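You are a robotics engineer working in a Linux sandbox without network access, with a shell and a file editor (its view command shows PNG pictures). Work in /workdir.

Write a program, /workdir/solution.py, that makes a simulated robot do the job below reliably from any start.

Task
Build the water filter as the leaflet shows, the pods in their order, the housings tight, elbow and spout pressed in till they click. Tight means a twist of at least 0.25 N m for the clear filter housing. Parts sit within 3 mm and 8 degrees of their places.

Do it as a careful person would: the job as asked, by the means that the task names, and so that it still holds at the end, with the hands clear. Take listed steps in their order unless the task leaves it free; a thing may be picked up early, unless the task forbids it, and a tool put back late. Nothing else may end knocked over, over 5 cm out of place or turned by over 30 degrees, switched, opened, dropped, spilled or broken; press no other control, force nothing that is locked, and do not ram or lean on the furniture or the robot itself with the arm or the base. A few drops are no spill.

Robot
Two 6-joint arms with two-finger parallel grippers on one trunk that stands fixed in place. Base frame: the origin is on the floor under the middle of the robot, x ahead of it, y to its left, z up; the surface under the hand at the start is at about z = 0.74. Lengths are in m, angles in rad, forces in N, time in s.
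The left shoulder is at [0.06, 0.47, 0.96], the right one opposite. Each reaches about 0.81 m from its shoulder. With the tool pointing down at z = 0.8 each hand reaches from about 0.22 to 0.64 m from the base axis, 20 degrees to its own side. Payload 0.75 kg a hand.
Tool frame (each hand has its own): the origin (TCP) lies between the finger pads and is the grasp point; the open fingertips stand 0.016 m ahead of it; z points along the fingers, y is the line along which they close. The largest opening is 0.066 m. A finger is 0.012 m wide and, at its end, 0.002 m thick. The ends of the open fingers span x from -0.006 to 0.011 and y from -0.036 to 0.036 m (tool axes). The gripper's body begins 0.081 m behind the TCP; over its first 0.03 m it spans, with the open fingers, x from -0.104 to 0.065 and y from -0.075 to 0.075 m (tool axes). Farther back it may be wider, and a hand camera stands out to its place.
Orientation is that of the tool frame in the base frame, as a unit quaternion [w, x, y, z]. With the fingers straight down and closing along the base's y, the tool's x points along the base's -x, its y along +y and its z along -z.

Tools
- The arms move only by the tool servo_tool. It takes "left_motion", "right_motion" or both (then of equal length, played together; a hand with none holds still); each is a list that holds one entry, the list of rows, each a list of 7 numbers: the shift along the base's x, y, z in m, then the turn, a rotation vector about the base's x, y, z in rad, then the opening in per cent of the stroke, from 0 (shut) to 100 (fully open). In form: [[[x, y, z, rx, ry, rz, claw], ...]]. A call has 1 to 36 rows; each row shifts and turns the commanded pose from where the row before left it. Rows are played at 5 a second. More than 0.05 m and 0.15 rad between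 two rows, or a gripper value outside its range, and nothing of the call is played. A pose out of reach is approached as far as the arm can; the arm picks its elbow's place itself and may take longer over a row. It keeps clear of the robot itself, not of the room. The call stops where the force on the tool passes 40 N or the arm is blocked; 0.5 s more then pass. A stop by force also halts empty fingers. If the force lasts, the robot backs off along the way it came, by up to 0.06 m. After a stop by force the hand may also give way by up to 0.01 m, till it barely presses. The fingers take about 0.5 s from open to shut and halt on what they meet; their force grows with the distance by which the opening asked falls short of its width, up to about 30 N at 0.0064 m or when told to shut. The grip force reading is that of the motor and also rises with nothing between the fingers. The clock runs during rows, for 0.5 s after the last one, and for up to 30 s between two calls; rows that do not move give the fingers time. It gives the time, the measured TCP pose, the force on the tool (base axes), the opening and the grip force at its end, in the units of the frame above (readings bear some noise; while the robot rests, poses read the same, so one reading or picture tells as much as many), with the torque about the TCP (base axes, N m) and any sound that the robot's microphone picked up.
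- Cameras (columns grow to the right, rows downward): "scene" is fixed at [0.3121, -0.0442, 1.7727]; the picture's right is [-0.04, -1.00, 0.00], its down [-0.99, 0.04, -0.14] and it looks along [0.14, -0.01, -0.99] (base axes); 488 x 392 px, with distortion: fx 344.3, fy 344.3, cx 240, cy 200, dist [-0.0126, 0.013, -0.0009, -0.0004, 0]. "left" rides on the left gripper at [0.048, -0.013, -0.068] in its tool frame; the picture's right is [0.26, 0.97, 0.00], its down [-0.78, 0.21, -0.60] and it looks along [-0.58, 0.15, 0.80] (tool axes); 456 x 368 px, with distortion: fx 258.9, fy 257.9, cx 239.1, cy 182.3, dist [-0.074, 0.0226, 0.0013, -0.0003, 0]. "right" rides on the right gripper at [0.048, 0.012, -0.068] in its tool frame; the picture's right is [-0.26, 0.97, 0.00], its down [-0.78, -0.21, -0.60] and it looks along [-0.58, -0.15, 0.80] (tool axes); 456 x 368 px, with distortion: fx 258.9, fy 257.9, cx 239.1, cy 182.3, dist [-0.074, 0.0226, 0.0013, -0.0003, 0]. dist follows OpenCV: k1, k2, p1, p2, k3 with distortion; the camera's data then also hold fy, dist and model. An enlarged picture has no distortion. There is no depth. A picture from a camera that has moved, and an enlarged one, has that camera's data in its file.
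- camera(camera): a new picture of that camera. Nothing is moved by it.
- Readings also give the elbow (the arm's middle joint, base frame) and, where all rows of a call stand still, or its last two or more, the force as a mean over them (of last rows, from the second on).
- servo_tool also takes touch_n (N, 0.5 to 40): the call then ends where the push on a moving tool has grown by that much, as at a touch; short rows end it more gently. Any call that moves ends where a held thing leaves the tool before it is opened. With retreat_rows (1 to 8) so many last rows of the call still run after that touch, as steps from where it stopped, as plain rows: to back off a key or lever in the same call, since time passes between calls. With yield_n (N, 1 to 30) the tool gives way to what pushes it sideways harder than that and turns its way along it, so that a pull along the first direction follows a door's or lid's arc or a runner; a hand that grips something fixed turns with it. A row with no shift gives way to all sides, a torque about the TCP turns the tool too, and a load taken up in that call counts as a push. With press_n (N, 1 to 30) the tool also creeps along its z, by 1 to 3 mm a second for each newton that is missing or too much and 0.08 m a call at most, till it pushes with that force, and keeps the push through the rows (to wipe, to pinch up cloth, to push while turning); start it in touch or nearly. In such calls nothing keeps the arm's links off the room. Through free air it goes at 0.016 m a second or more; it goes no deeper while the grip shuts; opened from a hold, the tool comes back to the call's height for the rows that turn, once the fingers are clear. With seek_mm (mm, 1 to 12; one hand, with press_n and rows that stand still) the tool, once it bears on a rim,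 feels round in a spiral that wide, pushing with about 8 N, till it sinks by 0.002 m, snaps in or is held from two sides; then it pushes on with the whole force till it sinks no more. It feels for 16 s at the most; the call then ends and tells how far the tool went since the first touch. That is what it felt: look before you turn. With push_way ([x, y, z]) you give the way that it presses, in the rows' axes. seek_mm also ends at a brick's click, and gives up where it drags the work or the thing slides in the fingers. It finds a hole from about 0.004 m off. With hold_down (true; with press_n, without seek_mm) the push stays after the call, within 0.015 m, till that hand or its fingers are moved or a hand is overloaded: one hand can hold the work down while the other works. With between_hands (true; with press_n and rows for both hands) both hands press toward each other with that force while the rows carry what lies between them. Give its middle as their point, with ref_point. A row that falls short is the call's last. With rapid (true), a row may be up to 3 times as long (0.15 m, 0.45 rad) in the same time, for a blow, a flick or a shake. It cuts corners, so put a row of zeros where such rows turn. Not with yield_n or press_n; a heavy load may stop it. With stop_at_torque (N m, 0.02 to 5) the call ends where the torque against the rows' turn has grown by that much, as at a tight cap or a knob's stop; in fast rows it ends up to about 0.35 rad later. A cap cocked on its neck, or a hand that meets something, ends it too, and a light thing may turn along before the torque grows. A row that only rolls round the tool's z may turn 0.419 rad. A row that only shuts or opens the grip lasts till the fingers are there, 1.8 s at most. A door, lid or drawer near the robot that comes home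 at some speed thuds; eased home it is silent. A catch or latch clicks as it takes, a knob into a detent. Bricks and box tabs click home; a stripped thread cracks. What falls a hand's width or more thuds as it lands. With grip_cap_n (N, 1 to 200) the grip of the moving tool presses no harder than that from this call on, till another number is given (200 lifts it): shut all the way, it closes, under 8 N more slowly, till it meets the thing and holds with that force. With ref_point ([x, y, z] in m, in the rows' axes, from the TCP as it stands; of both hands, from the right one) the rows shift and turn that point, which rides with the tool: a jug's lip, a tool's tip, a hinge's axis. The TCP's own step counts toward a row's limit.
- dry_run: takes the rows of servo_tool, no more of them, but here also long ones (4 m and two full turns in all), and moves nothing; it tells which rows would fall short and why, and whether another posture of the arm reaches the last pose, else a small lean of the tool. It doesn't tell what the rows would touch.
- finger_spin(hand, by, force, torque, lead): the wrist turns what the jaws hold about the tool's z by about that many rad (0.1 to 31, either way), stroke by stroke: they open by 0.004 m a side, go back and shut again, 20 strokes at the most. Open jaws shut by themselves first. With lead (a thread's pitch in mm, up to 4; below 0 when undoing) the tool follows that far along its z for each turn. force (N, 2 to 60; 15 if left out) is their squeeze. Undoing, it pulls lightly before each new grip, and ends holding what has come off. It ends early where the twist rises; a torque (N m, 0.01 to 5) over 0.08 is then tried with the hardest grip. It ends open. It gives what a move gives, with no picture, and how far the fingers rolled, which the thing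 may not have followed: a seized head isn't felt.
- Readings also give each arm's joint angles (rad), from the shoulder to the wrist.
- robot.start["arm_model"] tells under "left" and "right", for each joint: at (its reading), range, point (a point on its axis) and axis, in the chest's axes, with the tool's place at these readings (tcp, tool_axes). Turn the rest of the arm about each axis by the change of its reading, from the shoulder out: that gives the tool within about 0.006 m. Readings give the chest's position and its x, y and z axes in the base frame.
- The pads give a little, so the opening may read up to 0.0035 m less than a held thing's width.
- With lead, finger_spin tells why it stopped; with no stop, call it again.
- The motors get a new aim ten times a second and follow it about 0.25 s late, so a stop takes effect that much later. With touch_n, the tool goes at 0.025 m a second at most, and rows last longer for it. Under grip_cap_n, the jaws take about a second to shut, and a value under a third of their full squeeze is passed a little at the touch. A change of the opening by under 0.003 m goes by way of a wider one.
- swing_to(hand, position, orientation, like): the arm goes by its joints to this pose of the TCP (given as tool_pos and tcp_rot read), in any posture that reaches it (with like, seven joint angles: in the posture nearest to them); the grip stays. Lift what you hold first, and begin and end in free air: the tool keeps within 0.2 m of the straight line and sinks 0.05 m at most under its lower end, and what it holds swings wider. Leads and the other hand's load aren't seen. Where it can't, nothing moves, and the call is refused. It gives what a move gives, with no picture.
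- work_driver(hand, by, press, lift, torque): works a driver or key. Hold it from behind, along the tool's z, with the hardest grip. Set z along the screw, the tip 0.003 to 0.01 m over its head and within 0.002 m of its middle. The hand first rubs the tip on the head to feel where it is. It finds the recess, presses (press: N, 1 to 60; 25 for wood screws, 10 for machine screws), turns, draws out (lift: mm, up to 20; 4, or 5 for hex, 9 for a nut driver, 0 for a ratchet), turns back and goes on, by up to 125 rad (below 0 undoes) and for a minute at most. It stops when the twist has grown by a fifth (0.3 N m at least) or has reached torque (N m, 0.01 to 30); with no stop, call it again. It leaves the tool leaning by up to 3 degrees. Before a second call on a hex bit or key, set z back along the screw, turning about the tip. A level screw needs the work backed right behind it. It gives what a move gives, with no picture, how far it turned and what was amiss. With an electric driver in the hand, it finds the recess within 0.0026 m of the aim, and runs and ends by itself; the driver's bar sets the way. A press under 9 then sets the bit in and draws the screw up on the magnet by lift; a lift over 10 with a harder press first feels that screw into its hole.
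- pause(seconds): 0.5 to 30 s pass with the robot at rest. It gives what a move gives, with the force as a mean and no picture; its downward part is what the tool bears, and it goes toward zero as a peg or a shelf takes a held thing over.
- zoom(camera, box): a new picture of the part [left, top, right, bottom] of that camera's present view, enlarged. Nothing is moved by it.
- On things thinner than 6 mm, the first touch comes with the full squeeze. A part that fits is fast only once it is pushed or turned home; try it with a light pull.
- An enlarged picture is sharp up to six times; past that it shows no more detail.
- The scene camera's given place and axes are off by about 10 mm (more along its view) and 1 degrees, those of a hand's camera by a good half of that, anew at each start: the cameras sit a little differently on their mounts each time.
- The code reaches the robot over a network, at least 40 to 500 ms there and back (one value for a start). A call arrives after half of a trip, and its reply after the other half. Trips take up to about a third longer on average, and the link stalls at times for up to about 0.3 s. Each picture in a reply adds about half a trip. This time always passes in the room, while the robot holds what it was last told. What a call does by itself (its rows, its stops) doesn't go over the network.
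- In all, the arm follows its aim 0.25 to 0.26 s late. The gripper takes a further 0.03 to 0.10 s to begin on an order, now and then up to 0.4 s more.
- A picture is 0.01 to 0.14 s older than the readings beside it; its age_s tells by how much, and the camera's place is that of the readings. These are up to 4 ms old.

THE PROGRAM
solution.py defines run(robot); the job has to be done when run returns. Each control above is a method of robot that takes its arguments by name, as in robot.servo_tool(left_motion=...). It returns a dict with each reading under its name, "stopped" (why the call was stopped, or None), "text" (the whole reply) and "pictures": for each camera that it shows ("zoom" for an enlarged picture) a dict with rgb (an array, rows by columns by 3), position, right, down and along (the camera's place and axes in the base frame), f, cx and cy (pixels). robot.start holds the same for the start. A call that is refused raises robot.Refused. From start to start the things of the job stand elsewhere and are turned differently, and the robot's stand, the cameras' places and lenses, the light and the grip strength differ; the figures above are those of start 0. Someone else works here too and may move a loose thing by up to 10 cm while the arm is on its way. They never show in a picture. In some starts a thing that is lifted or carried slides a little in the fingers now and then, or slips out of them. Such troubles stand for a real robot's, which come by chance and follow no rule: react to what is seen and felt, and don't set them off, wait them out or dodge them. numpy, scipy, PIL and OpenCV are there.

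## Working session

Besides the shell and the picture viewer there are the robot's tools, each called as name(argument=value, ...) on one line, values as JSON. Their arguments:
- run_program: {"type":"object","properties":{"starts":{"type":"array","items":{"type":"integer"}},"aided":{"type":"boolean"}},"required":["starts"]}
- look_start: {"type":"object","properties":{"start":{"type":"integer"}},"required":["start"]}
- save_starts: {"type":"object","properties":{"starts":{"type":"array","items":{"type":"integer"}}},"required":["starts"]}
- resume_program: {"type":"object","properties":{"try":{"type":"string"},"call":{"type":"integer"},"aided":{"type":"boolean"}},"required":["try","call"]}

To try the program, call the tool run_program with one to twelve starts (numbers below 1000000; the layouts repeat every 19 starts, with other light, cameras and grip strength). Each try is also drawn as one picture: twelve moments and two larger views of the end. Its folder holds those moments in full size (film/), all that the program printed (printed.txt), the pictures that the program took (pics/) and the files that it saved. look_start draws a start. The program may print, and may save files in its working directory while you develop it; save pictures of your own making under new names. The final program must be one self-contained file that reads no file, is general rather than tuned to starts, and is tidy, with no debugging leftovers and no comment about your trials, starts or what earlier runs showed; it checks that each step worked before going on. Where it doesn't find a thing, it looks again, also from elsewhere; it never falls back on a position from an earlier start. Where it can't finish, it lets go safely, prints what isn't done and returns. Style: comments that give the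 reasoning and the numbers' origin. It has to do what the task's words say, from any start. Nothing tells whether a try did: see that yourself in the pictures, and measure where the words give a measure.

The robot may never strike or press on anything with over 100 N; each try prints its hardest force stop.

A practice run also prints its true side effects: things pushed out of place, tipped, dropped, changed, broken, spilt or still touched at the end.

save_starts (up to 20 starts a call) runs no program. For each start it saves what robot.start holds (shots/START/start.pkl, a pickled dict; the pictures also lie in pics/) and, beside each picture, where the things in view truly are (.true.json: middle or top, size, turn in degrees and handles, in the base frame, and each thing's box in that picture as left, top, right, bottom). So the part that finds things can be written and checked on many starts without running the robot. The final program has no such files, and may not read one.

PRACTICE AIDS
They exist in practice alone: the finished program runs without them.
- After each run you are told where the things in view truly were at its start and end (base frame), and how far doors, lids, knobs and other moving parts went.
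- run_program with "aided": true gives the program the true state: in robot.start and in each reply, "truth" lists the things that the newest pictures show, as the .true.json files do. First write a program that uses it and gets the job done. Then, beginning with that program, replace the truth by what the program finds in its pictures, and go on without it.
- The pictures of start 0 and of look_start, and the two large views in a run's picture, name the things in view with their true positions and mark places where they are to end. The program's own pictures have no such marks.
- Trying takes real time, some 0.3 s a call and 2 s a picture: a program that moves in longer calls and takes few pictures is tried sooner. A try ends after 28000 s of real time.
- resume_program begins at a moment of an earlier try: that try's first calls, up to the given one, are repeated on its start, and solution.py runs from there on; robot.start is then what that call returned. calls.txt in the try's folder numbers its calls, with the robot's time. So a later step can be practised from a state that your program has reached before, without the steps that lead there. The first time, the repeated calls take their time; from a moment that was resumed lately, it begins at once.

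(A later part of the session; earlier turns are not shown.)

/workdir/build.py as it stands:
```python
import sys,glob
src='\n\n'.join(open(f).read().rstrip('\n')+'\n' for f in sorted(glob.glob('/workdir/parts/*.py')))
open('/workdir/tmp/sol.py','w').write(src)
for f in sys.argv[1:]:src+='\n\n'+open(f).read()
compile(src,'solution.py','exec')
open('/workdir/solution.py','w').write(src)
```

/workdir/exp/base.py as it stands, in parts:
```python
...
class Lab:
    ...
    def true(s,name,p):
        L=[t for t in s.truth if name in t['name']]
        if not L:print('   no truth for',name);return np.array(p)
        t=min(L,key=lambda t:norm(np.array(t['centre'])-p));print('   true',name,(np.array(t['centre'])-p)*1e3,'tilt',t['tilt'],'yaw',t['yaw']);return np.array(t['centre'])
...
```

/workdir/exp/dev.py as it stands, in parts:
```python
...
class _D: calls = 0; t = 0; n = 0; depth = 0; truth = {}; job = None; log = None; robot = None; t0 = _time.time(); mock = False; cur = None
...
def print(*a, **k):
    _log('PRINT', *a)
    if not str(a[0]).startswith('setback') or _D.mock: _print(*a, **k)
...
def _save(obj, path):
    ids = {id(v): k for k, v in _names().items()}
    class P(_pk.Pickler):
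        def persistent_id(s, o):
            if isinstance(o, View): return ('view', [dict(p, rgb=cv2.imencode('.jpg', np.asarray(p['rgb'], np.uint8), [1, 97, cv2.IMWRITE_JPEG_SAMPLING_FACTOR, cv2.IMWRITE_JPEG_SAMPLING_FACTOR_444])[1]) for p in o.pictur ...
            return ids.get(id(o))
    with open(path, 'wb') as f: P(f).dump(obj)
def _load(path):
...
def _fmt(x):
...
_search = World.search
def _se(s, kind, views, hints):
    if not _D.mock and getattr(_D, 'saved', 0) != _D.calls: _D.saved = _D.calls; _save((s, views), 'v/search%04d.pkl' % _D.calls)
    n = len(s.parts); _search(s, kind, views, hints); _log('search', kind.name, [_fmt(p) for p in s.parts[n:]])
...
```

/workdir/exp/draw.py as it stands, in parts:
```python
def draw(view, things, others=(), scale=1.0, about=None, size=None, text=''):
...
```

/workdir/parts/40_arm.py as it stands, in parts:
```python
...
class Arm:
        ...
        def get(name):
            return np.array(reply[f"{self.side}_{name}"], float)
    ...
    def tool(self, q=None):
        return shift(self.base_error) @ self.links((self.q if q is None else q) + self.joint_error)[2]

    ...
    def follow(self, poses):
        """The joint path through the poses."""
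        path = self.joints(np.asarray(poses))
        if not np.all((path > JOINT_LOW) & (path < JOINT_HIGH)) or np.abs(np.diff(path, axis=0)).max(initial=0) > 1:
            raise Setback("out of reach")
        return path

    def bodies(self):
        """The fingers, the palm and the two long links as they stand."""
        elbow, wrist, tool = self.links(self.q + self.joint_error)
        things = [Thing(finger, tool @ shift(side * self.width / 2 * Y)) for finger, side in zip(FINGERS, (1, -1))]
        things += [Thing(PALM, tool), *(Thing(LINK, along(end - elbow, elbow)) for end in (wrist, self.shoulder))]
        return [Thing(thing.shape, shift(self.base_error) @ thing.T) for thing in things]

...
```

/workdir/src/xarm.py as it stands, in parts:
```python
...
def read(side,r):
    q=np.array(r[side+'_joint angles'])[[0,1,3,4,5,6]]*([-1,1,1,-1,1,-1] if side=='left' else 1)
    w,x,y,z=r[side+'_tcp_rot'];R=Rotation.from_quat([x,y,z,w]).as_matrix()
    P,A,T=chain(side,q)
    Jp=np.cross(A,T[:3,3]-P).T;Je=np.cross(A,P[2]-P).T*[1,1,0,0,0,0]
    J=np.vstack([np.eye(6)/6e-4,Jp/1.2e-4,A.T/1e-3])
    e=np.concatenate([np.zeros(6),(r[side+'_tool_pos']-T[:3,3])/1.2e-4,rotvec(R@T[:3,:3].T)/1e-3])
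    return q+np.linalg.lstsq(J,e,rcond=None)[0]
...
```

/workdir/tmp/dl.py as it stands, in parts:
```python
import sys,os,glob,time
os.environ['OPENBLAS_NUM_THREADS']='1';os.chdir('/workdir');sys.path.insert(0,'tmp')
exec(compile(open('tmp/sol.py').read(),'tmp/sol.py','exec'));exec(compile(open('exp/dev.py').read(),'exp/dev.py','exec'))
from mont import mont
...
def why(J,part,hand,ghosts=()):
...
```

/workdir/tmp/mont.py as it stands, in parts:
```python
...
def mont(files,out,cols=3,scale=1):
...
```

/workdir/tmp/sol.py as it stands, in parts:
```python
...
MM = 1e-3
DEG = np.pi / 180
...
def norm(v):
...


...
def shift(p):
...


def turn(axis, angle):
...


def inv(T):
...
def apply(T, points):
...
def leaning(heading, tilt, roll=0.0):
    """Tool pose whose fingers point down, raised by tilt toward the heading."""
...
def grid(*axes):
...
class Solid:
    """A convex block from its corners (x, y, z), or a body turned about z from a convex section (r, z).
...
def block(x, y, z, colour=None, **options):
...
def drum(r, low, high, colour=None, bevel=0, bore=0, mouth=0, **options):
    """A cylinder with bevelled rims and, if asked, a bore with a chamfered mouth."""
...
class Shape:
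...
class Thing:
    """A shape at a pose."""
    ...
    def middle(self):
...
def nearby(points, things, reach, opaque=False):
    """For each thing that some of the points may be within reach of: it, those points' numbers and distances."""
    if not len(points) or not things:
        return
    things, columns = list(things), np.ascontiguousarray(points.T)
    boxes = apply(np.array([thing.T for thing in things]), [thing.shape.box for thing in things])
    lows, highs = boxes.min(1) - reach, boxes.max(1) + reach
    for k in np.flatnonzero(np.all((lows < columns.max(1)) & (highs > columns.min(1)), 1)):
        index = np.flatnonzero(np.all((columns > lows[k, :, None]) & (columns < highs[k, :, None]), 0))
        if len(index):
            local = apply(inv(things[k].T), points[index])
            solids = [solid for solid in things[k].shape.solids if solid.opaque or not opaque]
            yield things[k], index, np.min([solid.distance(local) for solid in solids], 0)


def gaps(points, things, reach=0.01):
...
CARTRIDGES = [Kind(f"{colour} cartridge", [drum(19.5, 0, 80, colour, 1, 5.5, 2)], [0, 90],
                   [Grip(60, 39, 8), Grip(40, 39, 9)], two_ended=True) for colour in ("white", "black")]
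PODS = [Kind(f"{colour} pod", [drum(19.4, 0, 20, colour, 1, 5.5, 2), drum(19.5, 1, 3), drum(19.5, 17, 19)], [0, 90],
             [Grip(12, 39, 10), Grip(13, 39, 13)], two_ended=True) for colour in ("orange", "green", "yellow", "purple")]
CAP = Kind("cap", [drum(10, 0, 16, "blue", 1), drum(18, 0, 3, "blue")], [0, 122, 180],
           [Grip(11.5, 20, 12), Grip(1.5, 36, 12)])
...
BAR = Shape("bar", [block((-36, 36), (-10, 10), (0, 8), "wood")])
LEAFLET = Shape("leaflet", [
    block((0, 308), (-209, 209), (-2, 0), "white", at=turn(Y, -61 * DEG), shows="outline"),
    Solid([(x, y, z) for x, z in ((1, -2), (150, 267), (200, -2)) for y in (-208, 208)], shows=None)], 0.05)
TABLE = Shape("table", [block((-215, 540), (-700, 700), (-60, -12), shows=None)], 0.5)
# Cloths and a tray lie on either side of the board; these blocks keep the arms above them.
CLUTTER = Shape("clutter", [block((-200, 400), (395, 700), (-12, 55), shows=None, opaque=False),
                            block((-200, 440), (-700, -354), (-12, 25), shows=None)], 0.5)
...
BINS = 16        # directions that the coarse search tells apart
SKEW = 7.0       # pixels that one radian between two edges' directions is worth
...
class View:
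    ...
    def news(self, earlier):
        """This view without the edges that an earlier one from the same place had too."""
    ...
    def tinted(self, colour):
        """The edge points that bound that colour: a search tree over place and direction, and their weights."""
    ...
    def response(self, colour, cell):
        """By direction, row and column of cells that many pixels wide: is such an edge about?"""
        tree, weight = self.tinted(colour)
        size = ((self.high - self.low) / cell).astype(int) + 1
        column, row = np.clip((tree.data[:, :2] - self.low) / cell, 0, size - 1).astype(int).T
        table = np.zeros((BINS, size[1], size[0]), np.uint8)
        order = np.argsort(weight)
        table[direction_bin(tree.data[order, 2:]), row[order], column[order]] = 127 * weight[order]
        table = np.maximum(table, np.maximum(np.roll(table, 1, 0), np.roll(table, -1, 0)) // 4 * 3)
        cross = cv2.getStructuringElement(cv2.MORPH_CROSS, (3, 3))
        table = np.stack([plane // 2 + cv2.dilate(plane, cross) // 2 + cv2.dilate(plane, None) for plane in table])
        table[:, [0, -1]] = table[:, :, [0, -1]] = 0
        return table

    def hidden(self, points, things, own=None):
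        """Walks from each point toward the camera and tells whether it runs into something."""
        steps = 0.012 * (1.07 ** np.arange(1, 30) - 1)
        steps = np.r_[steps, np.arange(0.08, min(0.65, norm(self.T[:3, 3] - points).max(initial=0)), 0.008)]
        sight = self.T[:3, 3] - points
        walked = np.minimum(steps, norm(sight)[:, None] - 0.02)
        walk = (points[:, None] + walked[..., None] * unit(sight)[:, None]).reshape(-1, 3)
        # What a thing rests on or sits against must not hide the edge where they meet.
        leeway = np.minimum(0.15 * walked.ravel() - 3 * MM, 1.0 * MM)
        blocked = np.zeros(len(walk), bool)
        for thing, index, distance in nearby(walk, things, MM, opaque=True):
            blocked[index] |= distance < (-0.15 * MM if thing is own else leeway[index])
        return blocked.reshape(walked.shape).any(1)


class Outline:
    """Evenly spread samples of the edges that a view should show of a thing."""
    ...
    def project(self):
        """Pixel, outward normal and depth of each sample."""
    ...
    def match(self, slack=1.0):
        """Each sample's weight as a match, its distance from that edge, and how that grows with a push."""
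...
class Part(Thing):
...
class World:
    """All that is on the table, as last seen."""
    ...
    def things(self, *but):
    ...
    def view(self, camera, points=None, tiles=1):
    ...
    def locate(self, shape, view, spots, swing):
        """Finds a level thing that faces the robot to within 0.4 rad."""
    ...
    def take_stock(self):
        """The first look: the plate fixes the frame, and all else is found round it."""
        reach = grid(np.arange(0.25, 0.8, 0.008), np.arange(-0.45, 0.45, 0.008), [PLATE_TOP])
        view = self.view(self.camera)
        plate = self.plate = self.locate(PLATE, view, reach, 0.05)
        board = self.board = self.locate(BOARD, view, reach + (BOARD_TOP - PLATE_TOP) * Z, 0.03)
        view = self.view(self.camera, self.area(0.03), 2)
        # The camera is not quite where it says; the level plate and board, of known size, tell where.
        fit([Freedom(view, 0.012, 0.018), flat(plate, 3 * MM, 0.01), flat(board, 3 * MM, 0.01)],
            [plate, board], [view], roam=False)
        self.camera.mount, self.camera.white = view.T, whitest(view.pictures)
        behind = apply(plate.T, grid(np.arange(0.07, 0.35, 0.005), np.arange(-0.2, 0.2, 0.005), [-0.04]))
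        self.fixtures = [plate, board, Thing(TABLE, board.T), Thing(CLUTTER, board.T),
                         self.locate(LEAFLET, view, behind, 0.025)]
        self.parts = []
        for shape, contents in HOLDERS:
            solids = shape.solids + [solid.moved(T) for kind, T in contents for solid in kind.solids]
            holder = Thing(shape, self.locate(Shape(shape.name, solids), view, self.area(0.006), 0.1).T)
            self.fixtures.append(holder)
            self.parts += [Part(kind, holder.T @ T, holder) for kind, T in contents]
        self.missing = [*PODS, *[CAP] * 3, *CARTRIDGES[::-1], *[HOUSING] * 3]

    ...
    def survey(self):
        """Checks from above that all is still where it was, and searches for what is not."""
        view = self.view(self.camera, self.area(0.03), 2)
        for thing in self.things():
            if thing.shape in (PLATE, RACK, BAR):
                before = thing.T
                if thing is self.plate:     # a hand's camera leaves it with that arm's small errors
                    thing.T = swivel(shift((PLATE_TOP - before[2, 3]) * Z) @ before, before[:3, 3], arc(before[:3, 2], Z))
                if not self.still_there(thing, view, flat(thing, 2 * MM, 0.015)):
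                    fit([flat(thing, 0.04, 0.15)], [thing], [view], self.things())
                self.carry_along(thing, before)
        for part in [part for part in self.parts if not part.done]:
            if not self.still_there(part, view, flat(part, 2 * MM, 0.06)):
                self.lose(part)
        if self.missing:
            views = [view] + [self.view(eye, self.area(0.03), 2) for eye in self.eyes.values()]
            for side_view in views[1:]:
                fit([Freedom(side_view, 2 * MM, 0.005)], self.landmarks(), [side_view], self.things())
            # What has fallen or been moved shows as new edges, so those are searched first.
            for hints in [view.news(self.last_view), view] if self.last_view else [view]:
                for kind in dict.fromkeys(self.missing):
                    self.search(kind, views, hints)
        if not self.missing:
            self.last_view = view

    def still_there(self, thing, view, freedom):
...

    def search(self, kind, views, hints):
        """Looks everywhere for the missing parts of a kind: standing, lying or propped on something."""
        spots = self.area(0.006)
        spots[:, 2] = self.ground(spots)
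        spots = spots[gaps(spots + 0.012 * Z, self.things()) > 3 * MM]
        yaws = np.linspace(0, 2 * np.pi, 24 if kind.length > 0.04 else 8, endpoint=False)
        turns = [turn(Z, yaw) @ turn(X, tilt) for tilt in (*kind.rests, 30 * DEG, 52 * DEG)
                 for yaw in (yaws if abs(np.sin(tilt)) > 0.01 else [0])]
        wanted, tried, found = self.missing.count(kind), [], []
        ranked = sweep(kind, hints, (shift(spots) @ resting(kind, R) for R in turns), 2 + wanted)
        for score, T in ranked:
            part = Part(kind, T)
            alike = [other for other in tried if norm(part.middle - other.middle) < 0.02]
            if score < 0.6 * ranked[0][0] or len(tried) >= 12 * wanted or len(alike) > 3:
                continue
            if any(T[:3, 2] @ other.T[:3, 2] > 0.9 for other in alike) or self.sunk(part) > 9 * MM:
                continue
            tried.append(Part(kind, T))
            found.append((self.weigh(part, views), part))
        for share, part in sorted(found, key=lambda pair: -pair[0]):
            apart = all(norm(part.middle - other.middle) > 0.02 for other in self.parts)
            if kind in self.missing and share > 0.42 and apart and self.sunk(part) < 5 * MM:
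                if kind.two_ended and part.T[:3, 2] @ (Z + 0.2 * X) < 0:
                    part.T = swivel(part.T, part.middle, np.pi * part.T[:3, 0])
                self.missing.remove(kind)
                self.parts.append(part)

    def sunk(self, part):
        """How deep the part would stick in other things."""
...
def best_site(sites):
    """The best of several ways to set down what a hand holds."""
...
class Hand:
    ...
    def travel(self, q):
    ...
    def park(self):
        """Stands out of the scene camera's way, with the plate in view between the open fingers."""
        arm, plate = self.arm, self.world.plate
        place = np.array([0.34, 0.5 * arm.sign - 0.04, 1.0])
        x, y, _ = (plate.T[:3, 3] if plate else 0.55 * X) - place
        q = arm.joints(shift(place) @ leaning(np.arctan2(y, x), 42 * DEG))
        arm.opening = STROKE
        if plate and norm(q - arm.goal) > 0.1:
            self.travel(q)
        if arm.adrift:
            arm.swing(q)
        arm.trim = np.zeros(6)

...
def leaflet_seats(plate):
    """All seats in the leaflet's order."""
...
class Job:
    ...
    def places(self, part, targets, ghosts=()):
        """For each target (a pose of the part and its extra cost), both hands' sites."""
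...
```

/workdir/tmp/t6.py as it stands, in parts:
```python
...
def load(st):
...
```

```bash
cd /workdir && cat > tmp/w.py <<'EOF'
exec(open('/workdir/tmp/dl.py').read())
_w=World.weigh
def w(s,part,views):
    a=_fmt(part);r=_w(s,part,views);print('  ',a,'->',_fmt(part),'%.2f sunk %.1f'%(r,s.sunk(part)*1e3));return r
World.weigh=w
_sw=sweep
def sweep(*a):
    r=_sw(*a);seen=[]
    for s,T in r:
        m=apply(T,a[0].middle)
        if all(norm(m-x)>.03 for x in seen) and len(seen)<6:seen.append(m);print(' sweep %.2f'%s,m*1e3)
    return r
for st,kind in ((5,CAP),(6,PODS[0]),(13,CARTRIDGES[0])):
    W,views=_load(glob.glob(f'runs/02[012]_start{st}/v/search*')[0]);print(st)
    W.search(kind,views,views[0])
EOF
python tmp/w.py
```

```text
5
 sweep 0.83 [436.6 217.3 760. ]
 sweep 0.78 [ 458.9 -232.5  760. ]
 sweep 0.66 [610.6 224.9 767.9]
 sweep 0.16 [459.7 313.5 748. ]
   cap@[437. 217. 760.] t180 -> cap@[439. 219. 748.] t174 0.48 sunk 4.9
   cap@[437. 217. 760.] t0 -> cap@[439. 219. 760.] t0 0.66 sunk -0.0
   cap@[437. 217. 768.] t30 -> cap@[439. 219. 760.] t0 0.65 sunk -0.0
   cap@[437. 217. 768.] t30 -> cap@[439. 219. 760.] t0 0.66 sunk -0.0
   cap@[ 459. -233.  760.] t0 -> cap@[ 456. -232.  760.] t0 0.40 sunk -0.0
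   cap@[ 453. -233.  760.] t180 -> cap@[ 455. -233.  761.] t153 0.09 sunk 1.8
   cap@[ 453. -233.  768.] t30 -> cap@[ 456. -232.  760.] t0 0.40 sunk -0.0
   cap@[ 459. -233.  765.] t122 -> cap@[ 458. -235.  765.] t122 0.25 sunk -0.0
   cap@[611. 225. 768.] t30 -> cap@[616. 229. 760.] t0 0.60 sunk -0.0
   cap@[611. 225. 760.] t180 -> cap@[615. 230. 748.] t173 0.38 sunk 5.0
   cap@[611. 225. 768.] t30 -> cap@[616. 229. 760.] t0 0.61 sunk -0.0
   cap@[617. 225. 765.] t122 -> cap@[617. 228. 756.] t129 0.29 sunk 5.9
6
 sweep 0.79 [ 359.1 -226.3  762. ]
 sweep 0.47 [719.  -40.1 785.5]
 sweep 0.46 [670.9 217.9 759.5]
 sweep 0.45 [743.   85.9 819.5]
 sweep 0.45 [323.  -10.3 779.5]
 sweep 0.44 [719.   97.9 777.5]
   orange pod@[ 359. -226.  762.] t0 -> orange pod@[ 357. -224.  762.] t0 0.33 sunk -0.0
   orange pod@[ 359. -226.  770.] t30 -> orange pod@[ 357. -224.  762.] t0 0.32 sunk -0.0
   orange pod@[ 359. -226.  770.] t30 -> orange pod@[ 357. -224.  762.] t0 0.32 sunk -0.0
   orange pod@[ 353. -226.  770.] t30 -> orange pod@[ 357. -224.  762.] t0 0.34 sunk -0.0
13
 sweep 0.82 [ 513.4 -125.8  837.9]
 sweep 0.81 [513.2 -41.8 839.9]
 sweep 0.77 [513.1  48.2 839.9]
 sweep 0.77 [729.2   6.5 795.2]
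 sweep 0.76 [735.  126.5 799.2]
 sweep 0.74 [723.1  84.5 779.2]
   white cartridge@[ 513. -126.  838.] t30 -> white cartridge@[ 511. -129.  837.] t29 0.06 sunk 2.9
   white cartridge@[513. -42. 840.] t30 -> white cartridge@[513. -44. 835.] t28 0.26 sunk 4.4
   white cartridge@[513.  48. 840.] t30 -> white cartridge@[511.  46. 839.] t25 0.08 sunk 0.4
   white cartridge@[747. 120. 826.] t30 -> white cartridge@[742. 121. 813.] t24 0.41 sunk 1.0
   white cartridge@[741. 102. 816.] t30 -> white cartridge@[744. 105. 810.] t31 0.41 sunk 3.8
   white cartridge@[729.   6. 795.] t52 -> white cartridge@[738.   8. 796.] t49 0.35 sunk 19.9
   white cartridge@[723.  84. 779.] t52 -> white cartridge@[721.  80. 777.] t62 0.34 sunk 4.6
   white cartridge@[753. 163. 834.] t30 -> white cartridge@[755. 165. 828.] t48 0.33 sunk 13.5
   white cartridge@[723.  18. 783.] t52 -> white cartridge@[724.  16. 783.] t41 0.30 sunk 12.5
   white cartridge@[741.   0. 822.] t30 -> white cartridge@[731.   1. 828.] t32 0.18 sunk -10.0
   white cartridge@[573. 252. 796.] t30 -> white cartridge@[576. 250. 794.] t29 0.04 sunk 2.2
   white cartridge@[717. 144. 779.] t52 -> white cartridge@[722. 143. 775.] t53 0.35 sunk 11.6
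```

```bash
cd /workdir && cat > tmp/w.py <<'EOF'
exec(open('/workdir/tmp/dl.py').read())
ims=[]
for st,kind,p in ((5,CAP,(.456,-.232,.752)),(6,PODS[0],(.357,-.224,.752))):
    W,views=_load(glob.glob(f'runs/02[012]_start{st}/v/search*')[0])
    P=Part(kind,shift(p))
    for v in views:
        o=Outline(P,v,W.things());u=o.project()[0]
        i=v.tinted(0)[0].query(np.c_[u,SKEW*o.project()[1]])[1];k=np.flatnonzero(v.strength>.2)
        print(st,len(u),'%.2f'%o.match()[0].mean(),np.round(np.median(v.hsv[:,k[np.minimum(i,len(k)-1)]],1),2).tolist(),v.white)
        ims.append(draw(v,[P]+W.things(),scale=400,about=P.middle,size=.2))
mont(ims,'tmp/a.png',3)
EOF
python tmp/w.py
```

```text
5 100 0.80 [220.10000610351562, 0.44999998807907104, 0.6899999976158142] [226.1 221.3 216.8]
5 77 0.00 [30.81999969482422, 0.05999999865889549, 0.4099999964237213] [212.  209.1 209.2]
5 115 0.17 [47.7400016784668, 0.10999999940395355, 0.7699999809265137] [216.1 212.4 212.4]
6 105 0.72 [23.540000915527344, 0.6299999952316284, 0.9599999785423279] [181.  171.5 165. ]
6 153 0.01 [29.309999465942383, 0.14000000059604645, 0.33000001311302185] [191.3 182.  172.3]
6 184 0.21 [245.0399932861328, 0.029999999329447746, 0.27000001072883606] [180.9 173.4 166. ]
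```

View /workdir/tmp/a.png

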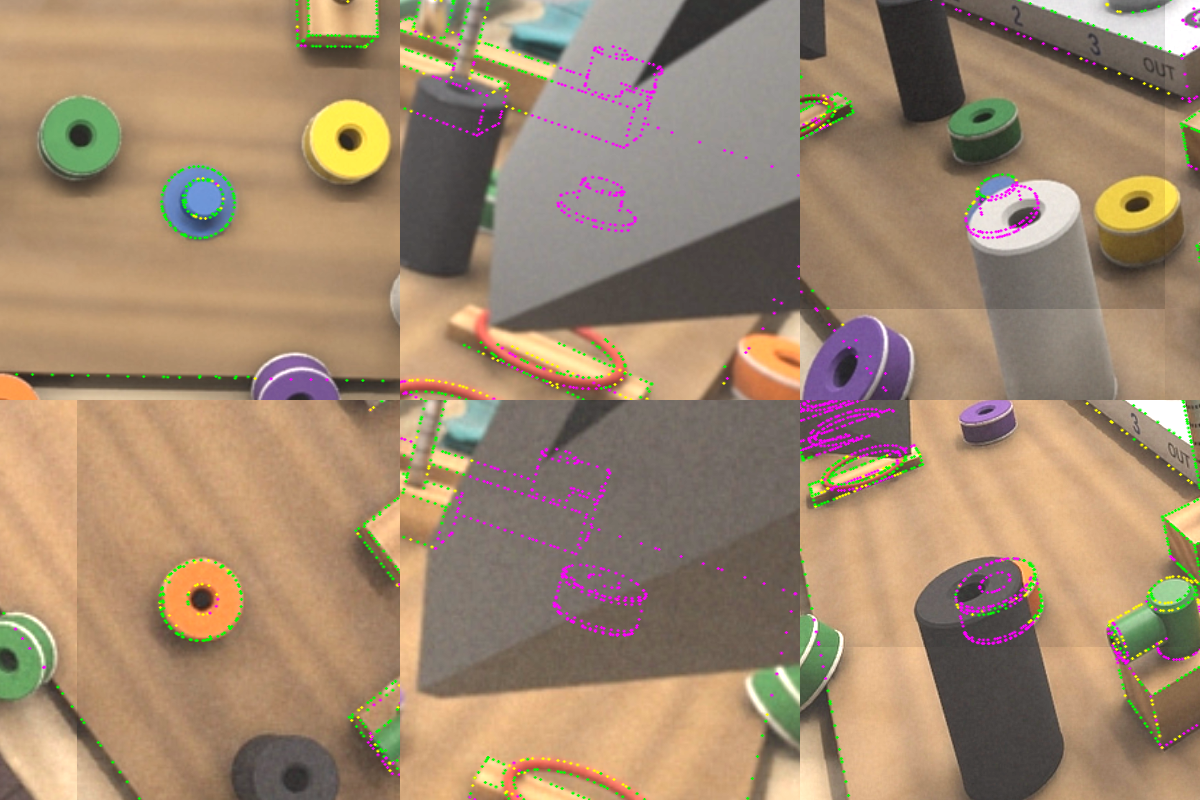

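```bash
cd /workdir && cat >> tmp/dl.py <<'EOF'
def rect(view,T,xs,ys):
    """picture of the plane z=0 of T: rows along xs, columns along ys (mm)"""
    P=apply(inv(view.T)@T,grid(xs,ys,[0])*MM).reshape(len(xs),len(ys),3);x,y=P[...,0]/P[...,2],P[...,1]/P[...,2];im=np.zeros(x.shape+(3,),np.uint8)
    for p in view.pictures:
        k1,k2,p1,p2,_=p.get('dist',np.zeros(5));r=x*x+y*y;k=1+k1*r+k2*r*r
        m=np.stack([x*k*p['f']+p['cx']-.5,y*k*p.get('fy',p['f'])+p['cy']-.5],-1).astype(np.float32)
        cv2.remap(np.ascontiguousarray(np.asarray(p['rgb'],np.uint8)[...,::-1]),m,None,cv2.INTER_CUBIC,im,cv2.BORDER_TRANSPARENT)
    return im
EOF
cat > tmp/w.py <<'EOF'
exec(open('/workdir/tmp/dl.py').read())
ims=[]
for st in (12,8,17,13):
    W,views=_load(glob.glob(f'runs/02[012]_start{st}/v/search*')[0]);L=[t for t in W.fixtures if t.shape is LEAFLET][0]
    im=rect(views[0],L.T@LEAFLET.solids[0].at,np.arange(330,-20,-.5),np.arange(230,-230,-.5))
    for k in range(0,330,20):cv2.putText(im,'_%d'%k,(0,2*(330-k)-2),0,.4,(0,0,255))
    for k in range(-200,201,20):cv2.putText(im,'|%d'%k,(2*(230-k)-2,690),0,.35,(0,0,255))
    ims.append(im)
mont(ims,'tmp/a.png',2)
EOF
python tmp/w.py
```

```text
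(no output)
```

View /workdir/tmp/a.png

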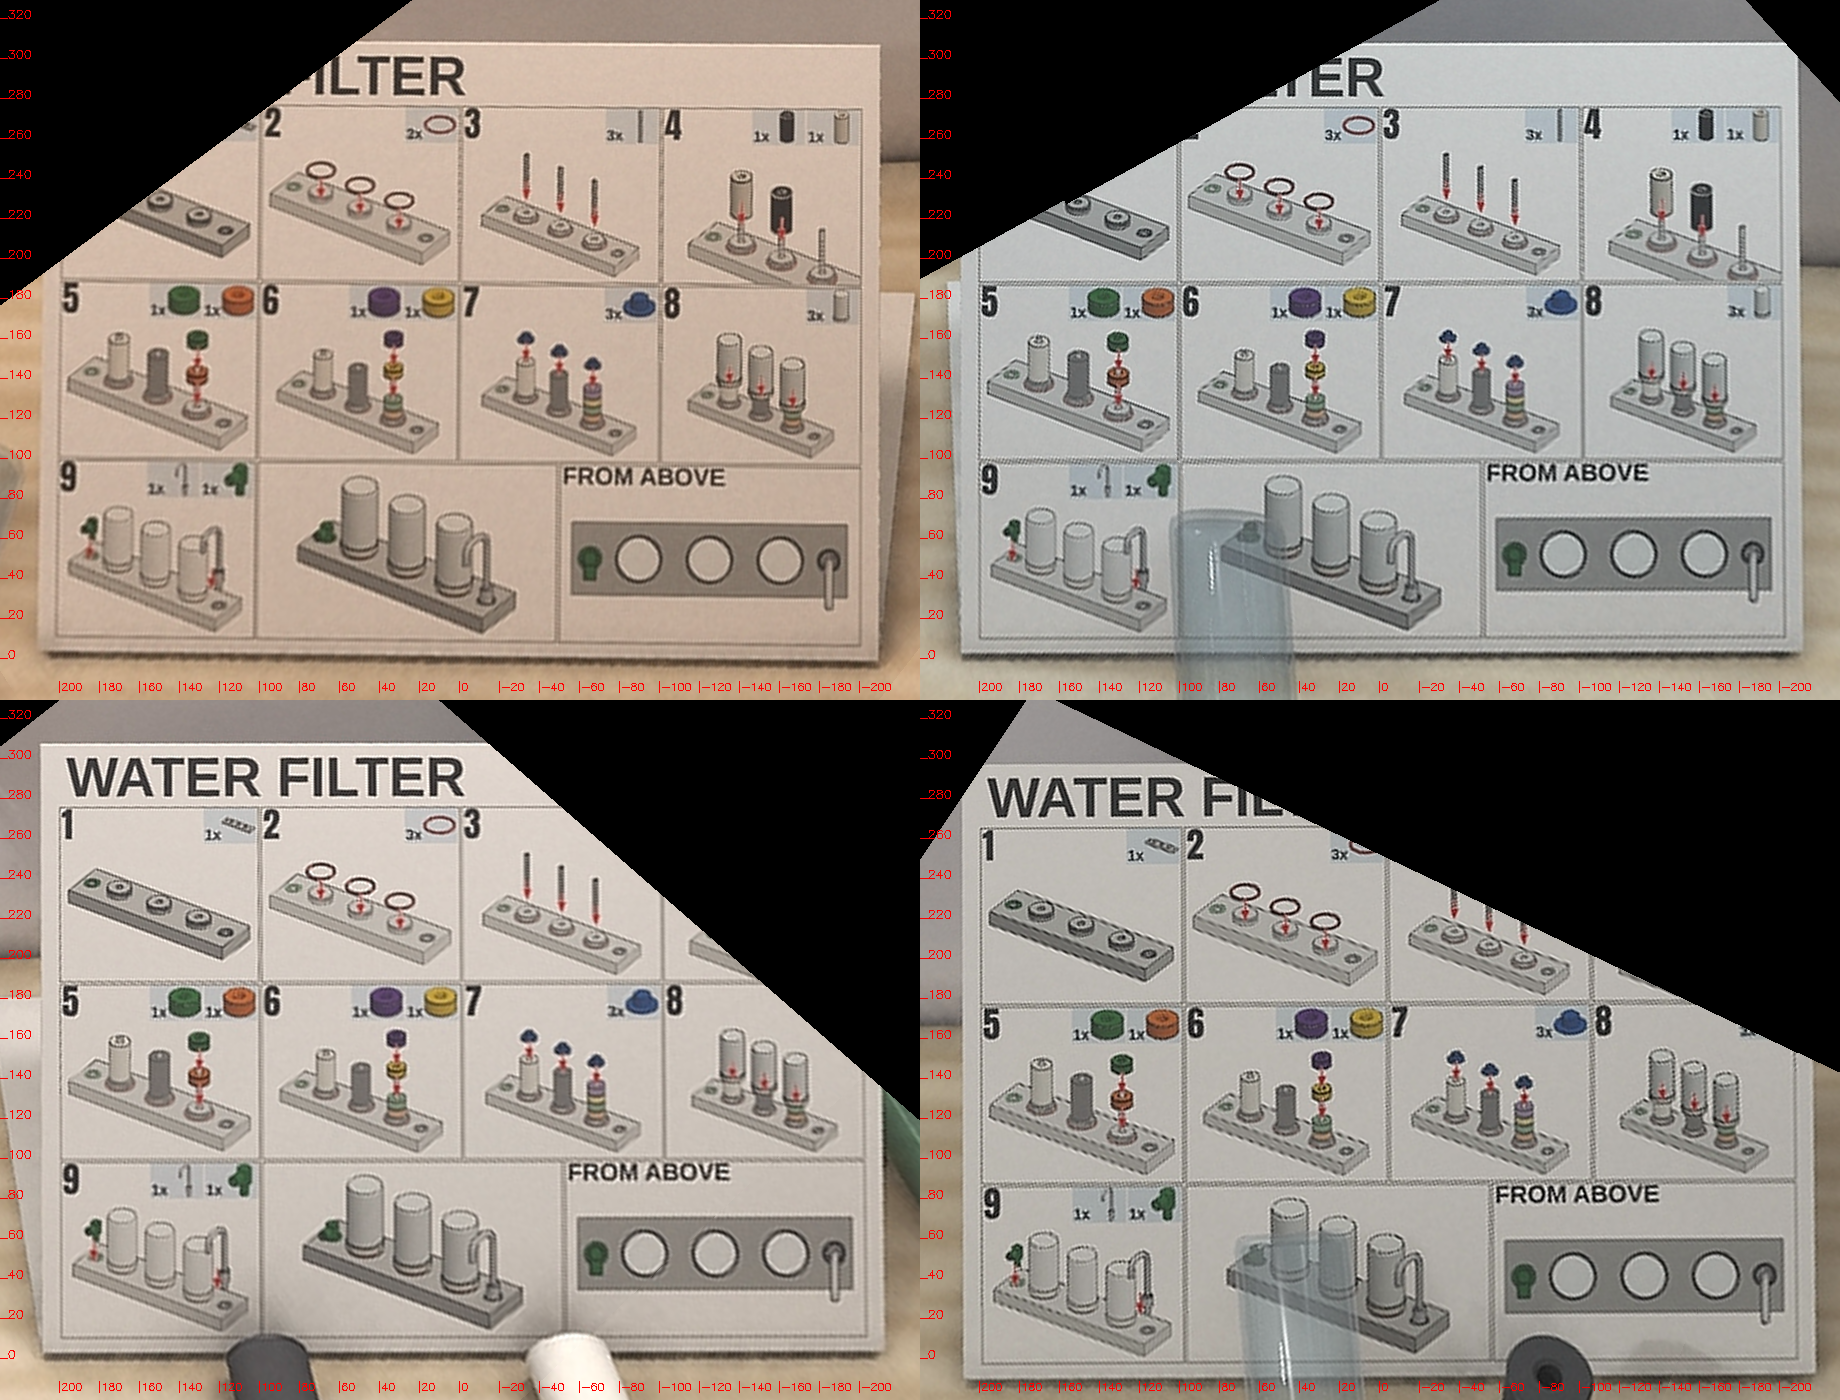

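```bash
cd /workdir && cat > tmp/ed.py <<'EOF'
import glob
def sub(n,a,b,cnt=1):
    p=glob.glob(f'/workdir/parts/{n}*.py')[0] if isinstance(n,int) else n;s=open(p).read()
    assert s.count(a)>=1,(p,a[:60]);assert cnt!=1 or s.count(a)==1,('many',p,a[:60]);open(p,'w').write(s.replace(a,b))
def between(n,a,b,new):
    p=glob.glob(f'/workdir/parts/{n}*.py')[0] if isinstance(n,int) else n;s=open(p).read()
    i=s.index(a);j=s.index(b,i+1) if b else len(s);open(p,'w').write(s[:i]+new+s[j:])
EOF
python - <<'EOF'
exec(open('tmp/ed.py').read())
between(25,'LEAFLET = ','# Cloths','''PAGE = turn(Y, -61 * DEG)
LEAFLET = Shape("leaflet", [
    Solid([(x, y, z) for x, z in ((1, -2), (150, 267), (200, -2)) for y in (-209, 209)], shows=None),
    block((1, 308), (-209, 209), (-2, 0), "white", at=PAGE, shows="outline")], 0.05)
# Its printed frame and its view from above tell the sheet's rim from the other lines.
PRINT = [block((11, 98), (-200, 200), (-0.1, 0), "white", at=PAGE, shows="outline"),
         block((32, 69), (-195.5, -57), (-0.1, 0), at=PAGE, shows="outline"),
         *(drum(10.5, -0.1, 0, "white", at=PAGE @ shift(MM * (50.5 * X + y * Y)), shows="outline")
           for y in (-91.5, -127, -162))]
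# The table stands in a corner of the room. These two are given from the board's middle.
TABLE = Shape("table", [block((-215, 540), (-700, 700), (-60, -12), shows=None)], 0.5)
WALL = Shape("wall", [block((-700, 540), (-900, -660), (-60, 900), shows=None, opaque=False)], 0.5)
TRUNK = Shape("trunk", [block((-300, 190), (-620, 620), (600, 835), shows=None, opaque=False)], 0.5)
''')
sub(30,'np.arange(0.08, min(0.65, norm(self.T[:3, 3] - points).max(initial=0)), 0.008)','np.arange(0.08, min(0.95, norm(self.T[:3, 3] - points).max(initial=0)), 0.009)')
sub(30,'''        table[:, [0, -1]] =''','''        # Where edges run every way, as in print, a hit means little.
        table -= np.minimum(table, np.minimum(np.roll(table, BINS // 4, 0), np.roll(table, -BINS // 4, 0)) // 2)
        table[:, [0, -1]] =''')
sub(50,'''        self.fixtures = [plate, board, Thing(TABLE, board.T), Thing(CLUTTER, board.T),
                         self.locate(LEAFLET, view, behind, 0.025)]
''','''        leaflet = self.locate(Shape(LEAFLET.name, LEAFLET.solids + PRINT, 0.05), view, behind, 0.025)
        self.fixtures = [plate, board, Thing(LEAFLET, leaflet.T), Thing(TRUNK, np.eye(4)),
                         *(Thing(shape, board.T) for shape in (TABLE, WALL, CLUTTER))]
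''')
sub(50,'''            # What has fallen or been moved shows as new edges, so those are searched first.
            for hints in [view.news(self.last_view), view] if self.last_view else [view]:
                for kind in dict.fromkeys(self.missing):
                    self.search(kind, views, hints)
        if not self.missing:
            self.last_view = view
''','''            self.find_missing(views)
        if not self.missing:
            self.last_view = view

    def find_missing(self, views):
        # What has fallen or been moved shows as new edges, so those are searched first.
        for hints in [views[0].news(self.last_view) if self.last_view else views[0], *views]:
            for kind in dict.fromkeys(self.missing):
                self.search(kind, views, hints)
''')
sub(70,'''        place = np.array([0.34, 0.5 * arm.sign - 0.04, 1.0])
        x, y, _ = (plate.T[:3, 3] if plate else 0.55 * X) - place
''','''        place = np.array([0.33, 0.44 * arm.sign - 0.01, 1.0])
        x, y, _ = (plate.T[:3, 3] if plate else 0.55 * X) - place
''')
EOF
cat > tmp/ts.py <<'EOF'
"""search test on saved first surveys"""
exec(open('/workdir/tmp/dl.py').read())
import json
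for st in map(int,sys.argv[1:]):
    fs=sorted(glob.glob(f'runs/0*_start{st}/v/search00[56]*'))
    if not fs:continue
    W,views=_load(fs[0]);t0=time.time()
    behind = apply(W.plate.T, grid(np.arange(0.07, 0.35, 0.005), np.arange(-0.2, 0.2, 0.005), [-0.04]))
    L=[t for t in W.fixtures if t.shape is LEAFLET][0];L.T=W.locate(Shape('l', LEAFLET.solids + PRINT, 0.05), views[0], behind, 0.025).T
    W.fixtures+=[Thing(TRUNK,np.eye(4)),Thing(WALL,W.board.T)]
    S={};_w=World.weigh
    def w(s,part,v):S[part]=_w(s,part,v);return S[part]
    World.weigh=w;W.find_missing(views);World.weigh=_w
    G=shift(np.array({4:(.05,-.05,0),5:(.05,0,0),14:(.05,0,0),12:(0,-.05,0),17:(0,-.1,0),18:(0,-.1,0)}.get(st%19,(0,0,0)))+[.54807,-.0301,.7817])@inv(W.plate.T)
    T=[t for f in glob.glob(f'shots/{st%19}/pics/*true.json') for v in json.load(open(f)).values() if isinstance(v,list) for t in v];odd=[]
    for p in W.parts:
        m=apply(G,p.middle);K=[x for x in T if all(w in x['name'] for w in p.shape.name.split()) and norm(m-x['centre'])<.04]
        if K and (norm(m-K[0]['centre'])>.0035 or abs(p.tilt/DEG-K[0]['tilt'])>5):odd.append((p.shape.name,((m-K[0]['centre'])*1e3).round().tolist(),round(p.tilt/DEG),K[0]['tilt']))
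    false=max([(round(float(s),2),p.shape.name) for p,s in S.items() if all(norm(p.middle-o.middle)>.03 for o in W.parts if o.shape is p.shape)],default=0)
    print(st,'%.0fs'%(time.time()-t0),[k.name for k in W.missing],odd,'low',[(p.shape.name,round(float(S[p]),2)) for p in W.parts if S.get(p,1)<.55],'false',false,flush=True)
    cv2.imwrite(f'tmp/mock/s{st:02d}.png',draw(views[0],W.things(),scale=760,about=W.board.T[:3,3]+.05*X,size=.8,text=str(st)))
    J=object.__new__(Job);J.world=W;J.hands=[Hand(W,a) for a in W.arms];J.seats=leaflet_seats(W.plate);J._skip=4;_save(J,f'tmp/mock/ck{st}.pkl')
EOF
python build.py exp/dev.py; (python tmp/ts.py 0 1 2 3 4 5 6 8 9 > tmp/o1 2>&1 &  python tmp/ts.py 10 11 12 13 14 15 16 17 18 > tmp/o2 2>&1; wait); cat tmp/o1 tmp/o2
```

```text
0 22s [] [] low [('housing', 0.53), ('housing', 0.53)] false (0.42, 'white cartridge')
1 22s [] [] low [('white cartridge', 0.5)] false (0.42, 'white cartridge')
2 17s [] [] low [('cap', 0.49)] false (0.37, 'white cartridge')
3 15s [] [] low [('cap', 0.54)] false (0.35, 'housing')
4 16s [] [('yellow pod', [-2.0, -3.0, 0.0], 0, 0)] low [] false (0.38, 'white cartridge')
5 17s [] [] low [('cap', 0.53)] false (0.35, 'housing')
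6 24s [] [] low [('orange pod', 0.46), ('cap', 0.53), ('cap', 0.49), ('cap', 0.48)] false (0.47, 'housing')
8 22s [] [] low [] false (0.38, 'housing')
9 22s [] [] low [] false (0.33, 'housing')
10 15s [] [] low [('green pod', 0.55)] false (0.37, 'white cartridge')
11 17s [] [] low [] false (0.39, 'housing')
12 23s [] [('orange pod', [-5.0, -2.0, -5.0], 15, 36), ('white cartridge', [-2.0, -3.0, 0.0], 90, 90)] low [] false (0.36, 'housing')
13 23s [] [] low [] false (0.36, 'housing')
14 17s [] [] low [] false (0.37, 'housing')
15 18s [] [] low [('orange pod', 0.52)] false (0.42, 'white cartridge')
Traceback (most recent call last):
  File "/workdir/tmp/ts.py", line 13, in <module>
    World.weigh=w;W.find_missing(views);World.weigh=_w
                  ~~~~~~~~~~~~~~^^^^^^^
  File "tmp/sol.py", line 1022, in find_missing
    self.search(kind, views, hints)
    ~~~~~~~~~~~^^^^^^^^^^^^^^^^^^^^
  File "exp/dev.py", line 136, in _se
    n = len(s.parts); _search(s, kind, views, hints); _log('search', kind.name, [_fmt(p) for p in s.parts[n:]])
                      ~~~~~~~^^^^^^^^^^^^^^^^^^^^^^^
  File "tmp/sol.py", line 1057, in search
    found.append((self.weigh(part, views), part))
                  ~~~~~~~~~~^^^^^^^^^^^^^
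  File "/workdir/tmp/ts.py", line 12, in w
    def w(s,part,v):S[part]=_w(s,part,v);return S[part]
                            ~~^^^^^^^^^^
  File "tmp/sol.py", line 1073, in weigh
    if fit([Freedom(part, (3 * MM, 3 * MM, MM), 0.15, shift(part.anchor))], [part], views[:1], things)[0] < 0.3:
       ~~~^^^^^^^^^^^^^^^^^^^^^^^^^^^^^^^^^^^^^^^^^^^^^^^^^^^^^^^^^^^^^^^^^^^^^^^^^^^^^^^^^^^^^^^^^^^^
  File "exp/dev.py", line 110, in fit
    _D.shares = _fit(*a, **k); return _D.shares
                ~~~~^^^^^^^^^
  File "tmp/sol.py", line 616, in fit
    rough = outlines(130)
  File "tmp/sol.py", line 614, in outlines
    return [Outline(thing, view, [*things, *others], most) for thing in things for view in views]
            ~~~~~~~^^^^^^^^^^^^^^^^^^^^^^^^^^^^^^^^^^^^^^^
  File "tmp/sol.py", line 507, in __init__
    keep = keep[~view.hidden(apply(thing.T, self.edges[keep, 0]), blockers, thing)]
                 ~~~~~~~~~~~^^^^^^^^^^^^^^^^^^^^^^^^^^^^^^^^^^^^^^^^^^^^^^^^^^^^^^
  File "tmp/sol.py", line 488, in hidden
    for thing, index, distance in nearby(walk, things, MM, opaque=True):
                                  ~~~~~~^^^^^^^^^^^^^^^^^^^^^^^^^^^^^^^
  File "tmp/sol.py", line 254, in nearby
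    yield things[k], index, np.min([solid.distance(local) for solid in solids], 0)
                            ~~~~~~^^^^^^^^^^^^^^^^^^^^^^^^^^^^^^^^^^^^^^^^^^^^^^^^
ValueError: zero-size array to reduction operation minimum which has no identity
```

```bash
cd /workdir && python - <<'EOF'
exec(open('tmp/ed.py').read())
sub(20,'''        if len(index):
            local = apply(inv(things[k].T), points[index])
            solids = [solid for solid in things[k].shape.solids if solid.opaque or not opaque]
''','''        solids = [solid for solid in things[k].shape.solids if solid.opaque or not opaque]
        if len(index) and solids:
            local = apply(inv(things[k].T), points[index])
''')
sub(50,'''        for hints in [views[0].news(self.last_view) if self.last_view else views[0], *views]:
            for kind in dict.fromkeys(self.missing):
                self.search(kind, views, hints)
''','''        # The first round takes only the plain cases, which may be what hides the others.
        first = views[0].news(self.last_view) if self.last_view else views[0]
        for hints, enough in [(first, 0.55), *((view, 0.43) for view in views)]:
            for kind in dict.fromkeys(self.missing):
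                self.search(kind, views, hints, enough)
''')
sub(50,'def search(self, kind, views, hints):','def search(self, kind, views, hints, enough):')
sub(50,'share > 0.42 and','share > enough and')
sub('exp/dev.py','def _se(s, kind, views, hints):','def _se(s, kind, views, *a):')
sub('exp/dev.py','_search(s, kind, views, hints)','_search(s, kind, views, *a)')
EOF
python build.py exp/dev.py; (python tmp/ts.py 16 17 > tmp/o1 2>&1 &  python tmp/ts.py 18 6 > tmp/o2 2>&1; wait); cat tmp/o1 tmp/o2
cat > tmp/tr.py <<'EOF'
exec(open('/workdir/tmp/dl.py').read())
for st in range(19):
    if not os.path.exists(f'tmp/mock/ck{st}.pkl'):continue
    J=_D.job=_load(f'tmp/mock/ck{st}.pkl');W=J.world
    for p in W.parts:
        if p.holder:continue
        m=best_site(J.places(p,[(p.T,0)])[0])
        if m.cost>6:
            parts=W.parts;W.parts=[q for q in parts if q.shape.pointed];m2=best_site(J.places(p,[(p.T,0)])[0]);W.parts=parts
            print(st,_fmt(p),'rel',(apply(inv(W.plate.T),p.middle)*1e3).round()[:2],'d %.0f'%(min(norm((p.middle-a.shoulder-a.base_error)[:2]) for a in W.arms)*1e3),'%.1f'%m.cost,'alone %.1f'%m2.cost,_fmt(m2).split(' c')[-1])
EOF
python tmp/tr.py
```

```text
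16 21s [] [] low [('cap', 0.47)] false (0.43, 'white cartridge')
17 18s [] [('yellow pod', [-1.0, 2.0, 5.0], 35, 31)] low [] false (0.35, 'housing')
18 18s [] [] low [] false (0.55, 'black cartridge')
6 23s [] [] low [('cap', 0.49), ('cap', 0.48)] false (0.47, 'housing')
0 cap@[674. -98. 748.] t0 rel [113. -61.] d 716 inf alone inf NO_MOVE
0 housing@[722.  72. 795.] t55 rel [162. 109.] d 755 inf alone inf NO_MOVE
2 black cartridge@[ 688. -186.  759.] t90 rel [ 144. -144.] d 697 9.5 alone 6.5 6.5 hd34 tl37 q[0.4 1.1 0.8 0.2 0.6 0.4]]
2 white cartridge@[ 679. -271.  759.] t90 rel [ 135. -229.] d 656 inf alone 0.9 0.9 hd9 tl30 q[ 0.4  1.1  0.8 -0.2  0.7  0.4]]
4 purple pod@[ 713. -316.  750.] t0 rel [ 125. -223.] d 679 inf alone 2.6 2.6 hd19 tl30 q[ 0.2  1.1  0.8  0.1  0.7 -0.2]]
4 white cartridge@[ 707. -377.  780.] t0 rel [ 119. -284.] d 661 inf alone 2.7 2.7 hd-17 tl23 q[ 0.2  1.1  0.6 -0.2  1.1  0.6]]
4 housing@[731. 140. 801.] t39 rel [140. 233.] d 749 inf alone inf NO_MOVE
6 yellow pod@[ 621. -240.  756.] t29 rel [  88. -216.] d 620 inf alone 2.7 2.7 hd-11 tl16 q[ 0.4  1.1  0.8 -0.2  1.   0.5]]
6 cap@[ 660. -130.  748.] t0 rel [ 127. -106.] d 702 inf alone inf NO_MOVE
6 cap@[626.  76. 753.] t22 rel [ 92. 100.] d 714 inf alone inf NO_MOVE
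6 housing@[711. 210. 768.] t91 rel [177. 234.] d 725 inf alone inf NO_MOVE
9 black cartridge@[688.  35. 780.] t0 rel [129.  75.] d 751 inf alone inf NO_MOVE
10 orange pod@[ 674. -251.  750.] t0 rel [ 108. -217.] d 639 inf alone 1.5 1.5 hd20 tl23 q[0.3 1.  1.  0.  0.8 0.1]]
11 cap@[ 640. -112.  748.] t0 rel [108. -67.] d 701 inf alone inf NO_MOVE
12 white cartridge@[ 691. -424.  759.] t90 rel [ 146. -314.] d 635 inf alone inf NO_MOVE
13 white cartridge@[ 676. -310.  759.] t90 rel [ 143. -261.] d 653 inf alone 1.3 1.3 hd-13 tl30 q[ 0.3  1.1  0.7 -0.3  0.8  0.6]]
13 housing@[685.  32. 795.] t55 rel [154.  81.] d 765 inf alone inf NO_MOVE
15 orange pod@[ 656. -296.  750.] t0 rel [ 107. -268.] d 621 inf alone 3.3 3.3 hd-4 tl15 q[ 0.3  1.1  0.9 -0.1  1.   0.5]]
16 orange pod@[ 634. -119.  748.] t1 rel [ 99. -95.] d 679 inf alone inf NO_MOVE
17 cap@[652. 133. 748.] t0 rel [104. 274.] d 679 inf alone 2.5 2.5 hd-14 tl30 q[-0.6  1.1  0.8  0.2  0.8 -0.4]]
17 black cartridge@[ 675. -117.  759.] t90 rel [127.  24.] d 709 inf alone inf NO_MOVE
```

```bash
cd /workdir && cat > exp/e5.py <<'EOF'
def _run(robot):
    J=Job(robot);W=J.world;L,R=J.hands;out=[]
    for A,B in ((R,L),(L,R)):
        s=A.arm.sign
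        B.travel(B.arm.follow([shift((.38,-s*.14,.98))@leaning(s*90*DEG,62*DEG)])[0])
        for hd,tl in ((0,45),(-s*75,40)):
            A.travel(A.arm.follow([shift((.45 if hd==0 else .40,s*(.08 if hd==0 else .02),.93))@leaning(hd*DEG,tl*DEG)])[0])
            T=A.arm.tool();v=W.view(B.eye,apply(T,grid((-.05,.08),(-.03,.03),(-.14,.02))));out.append((v,A.arm.bodies()[:3],T,A.eye.mount))
        A.park();B.park()
    _save(out,'out.pkl')
EOF
echo '{"resume":"/workdir/runs/020_start2/ck_0058.pkl"}' > tmp/cfg.json; python build.py exp/dev.py exp/e5.py
```

```text
(no output)
```

resume_program(try="020_start2", call=58)

```text
start 2: the program ran to its end; ended at 154 s after 14 calls; force stops 0; side effects: none; picture: runs/023_start2/film.png
truly, at the start (base frame, m): red sealing ring middle [0.34, 0.17, 0.762], turned -90.0 degrees; steel core tube middle [0.48, -0.265, 0.809], turned -90.0 degrees; blue end cap middle [0.411, 0.146, 0.76], turned 134.0 degrees; red sealing ring middle [0.34, 0.08, 0.762], turned -90.0 degrees; steel core tube middle [0.533, -0.265, 0.809], turned -90.0 degrees; blue end cap middle [0.589, 0.182, 0.76], turned -12.0 degrees; red sealing ring middle [0.34, -0.01, 0.762], turned -90.0 degrees; steel core tube middle [0.586, -0.265, 0.809], turned -90.0 degrees; blue end cap middle [0.419, -0.117, 0.76], turned -139.0 degrees; white cartridge middle [0.683, -0.258, 0.759], turned 92.0 degrees; black cartridge middle [0.691, -0.173, 0.76], turned 90.0 degrees; orange mineral pod middle [0.278, -0.189, 0.757], turned 35.0 degrees; green mineral pod middle [0.278, -0.094, 0.757], turned 102.0 degrees; yellow mineral pod middle [0.361, -0.237, 0.762], turned 42.0 degrees; purple mineral pod middle [0.432, -0.261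, 0.762], turned -9.0 degrees; clear filter housing middle [0.471, 0.247, 0.808], turned 1.0 degrees
truly, at the end (base frame, m): red sealing ring middle [0.34, 0.17, 0.762], turned -90.0 degrees; steel core tube middle [0.48, -0.265, 0.809], turned -90.0 degrees; blue end cap middle [0.411, 0.146, 0.76], turned 134.0 degrees; red sealing ring middle [0.34, 0.08, 0.762], turned -90.0 degrees; steel core tube middle [0.533, -0.265, 0.809], turned -90.0 degrees; blue end cap middle [0.589, 0.182, 0.76], turned -12.0 degrees; red sealing ring middle [0.34, -0.01, 0.762], turned -90.0 degrees; steel core tube middle [0.586, -0.265, 0.809], turned -90.0 degrees; blue end cap middle [0.419, -0.117, 0.76], turned -139.0 degrees; white cartridge middle [0.683, -0.258, 0.759], turned 92.0 degrees; black cartridge middle [0.691, -0.173, 0.76], turned 90.0 degrees; orange mineral pod middle [0.278, -0.189, 0.757], turned 35.0 degrees; green mineral pod middle [0.278, -0.094, 0.757], turned 102.0 degrees; yellow mineral pod middle [0.361, -0.237, 0.762], turned 42.0 degrees; purple mineral pod middle [0.432, -0.261, 0.762], turned -9.0 degrees; clear filter housing middle [0.417, 0.217, 0.808], turned 2.0 degrees
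```

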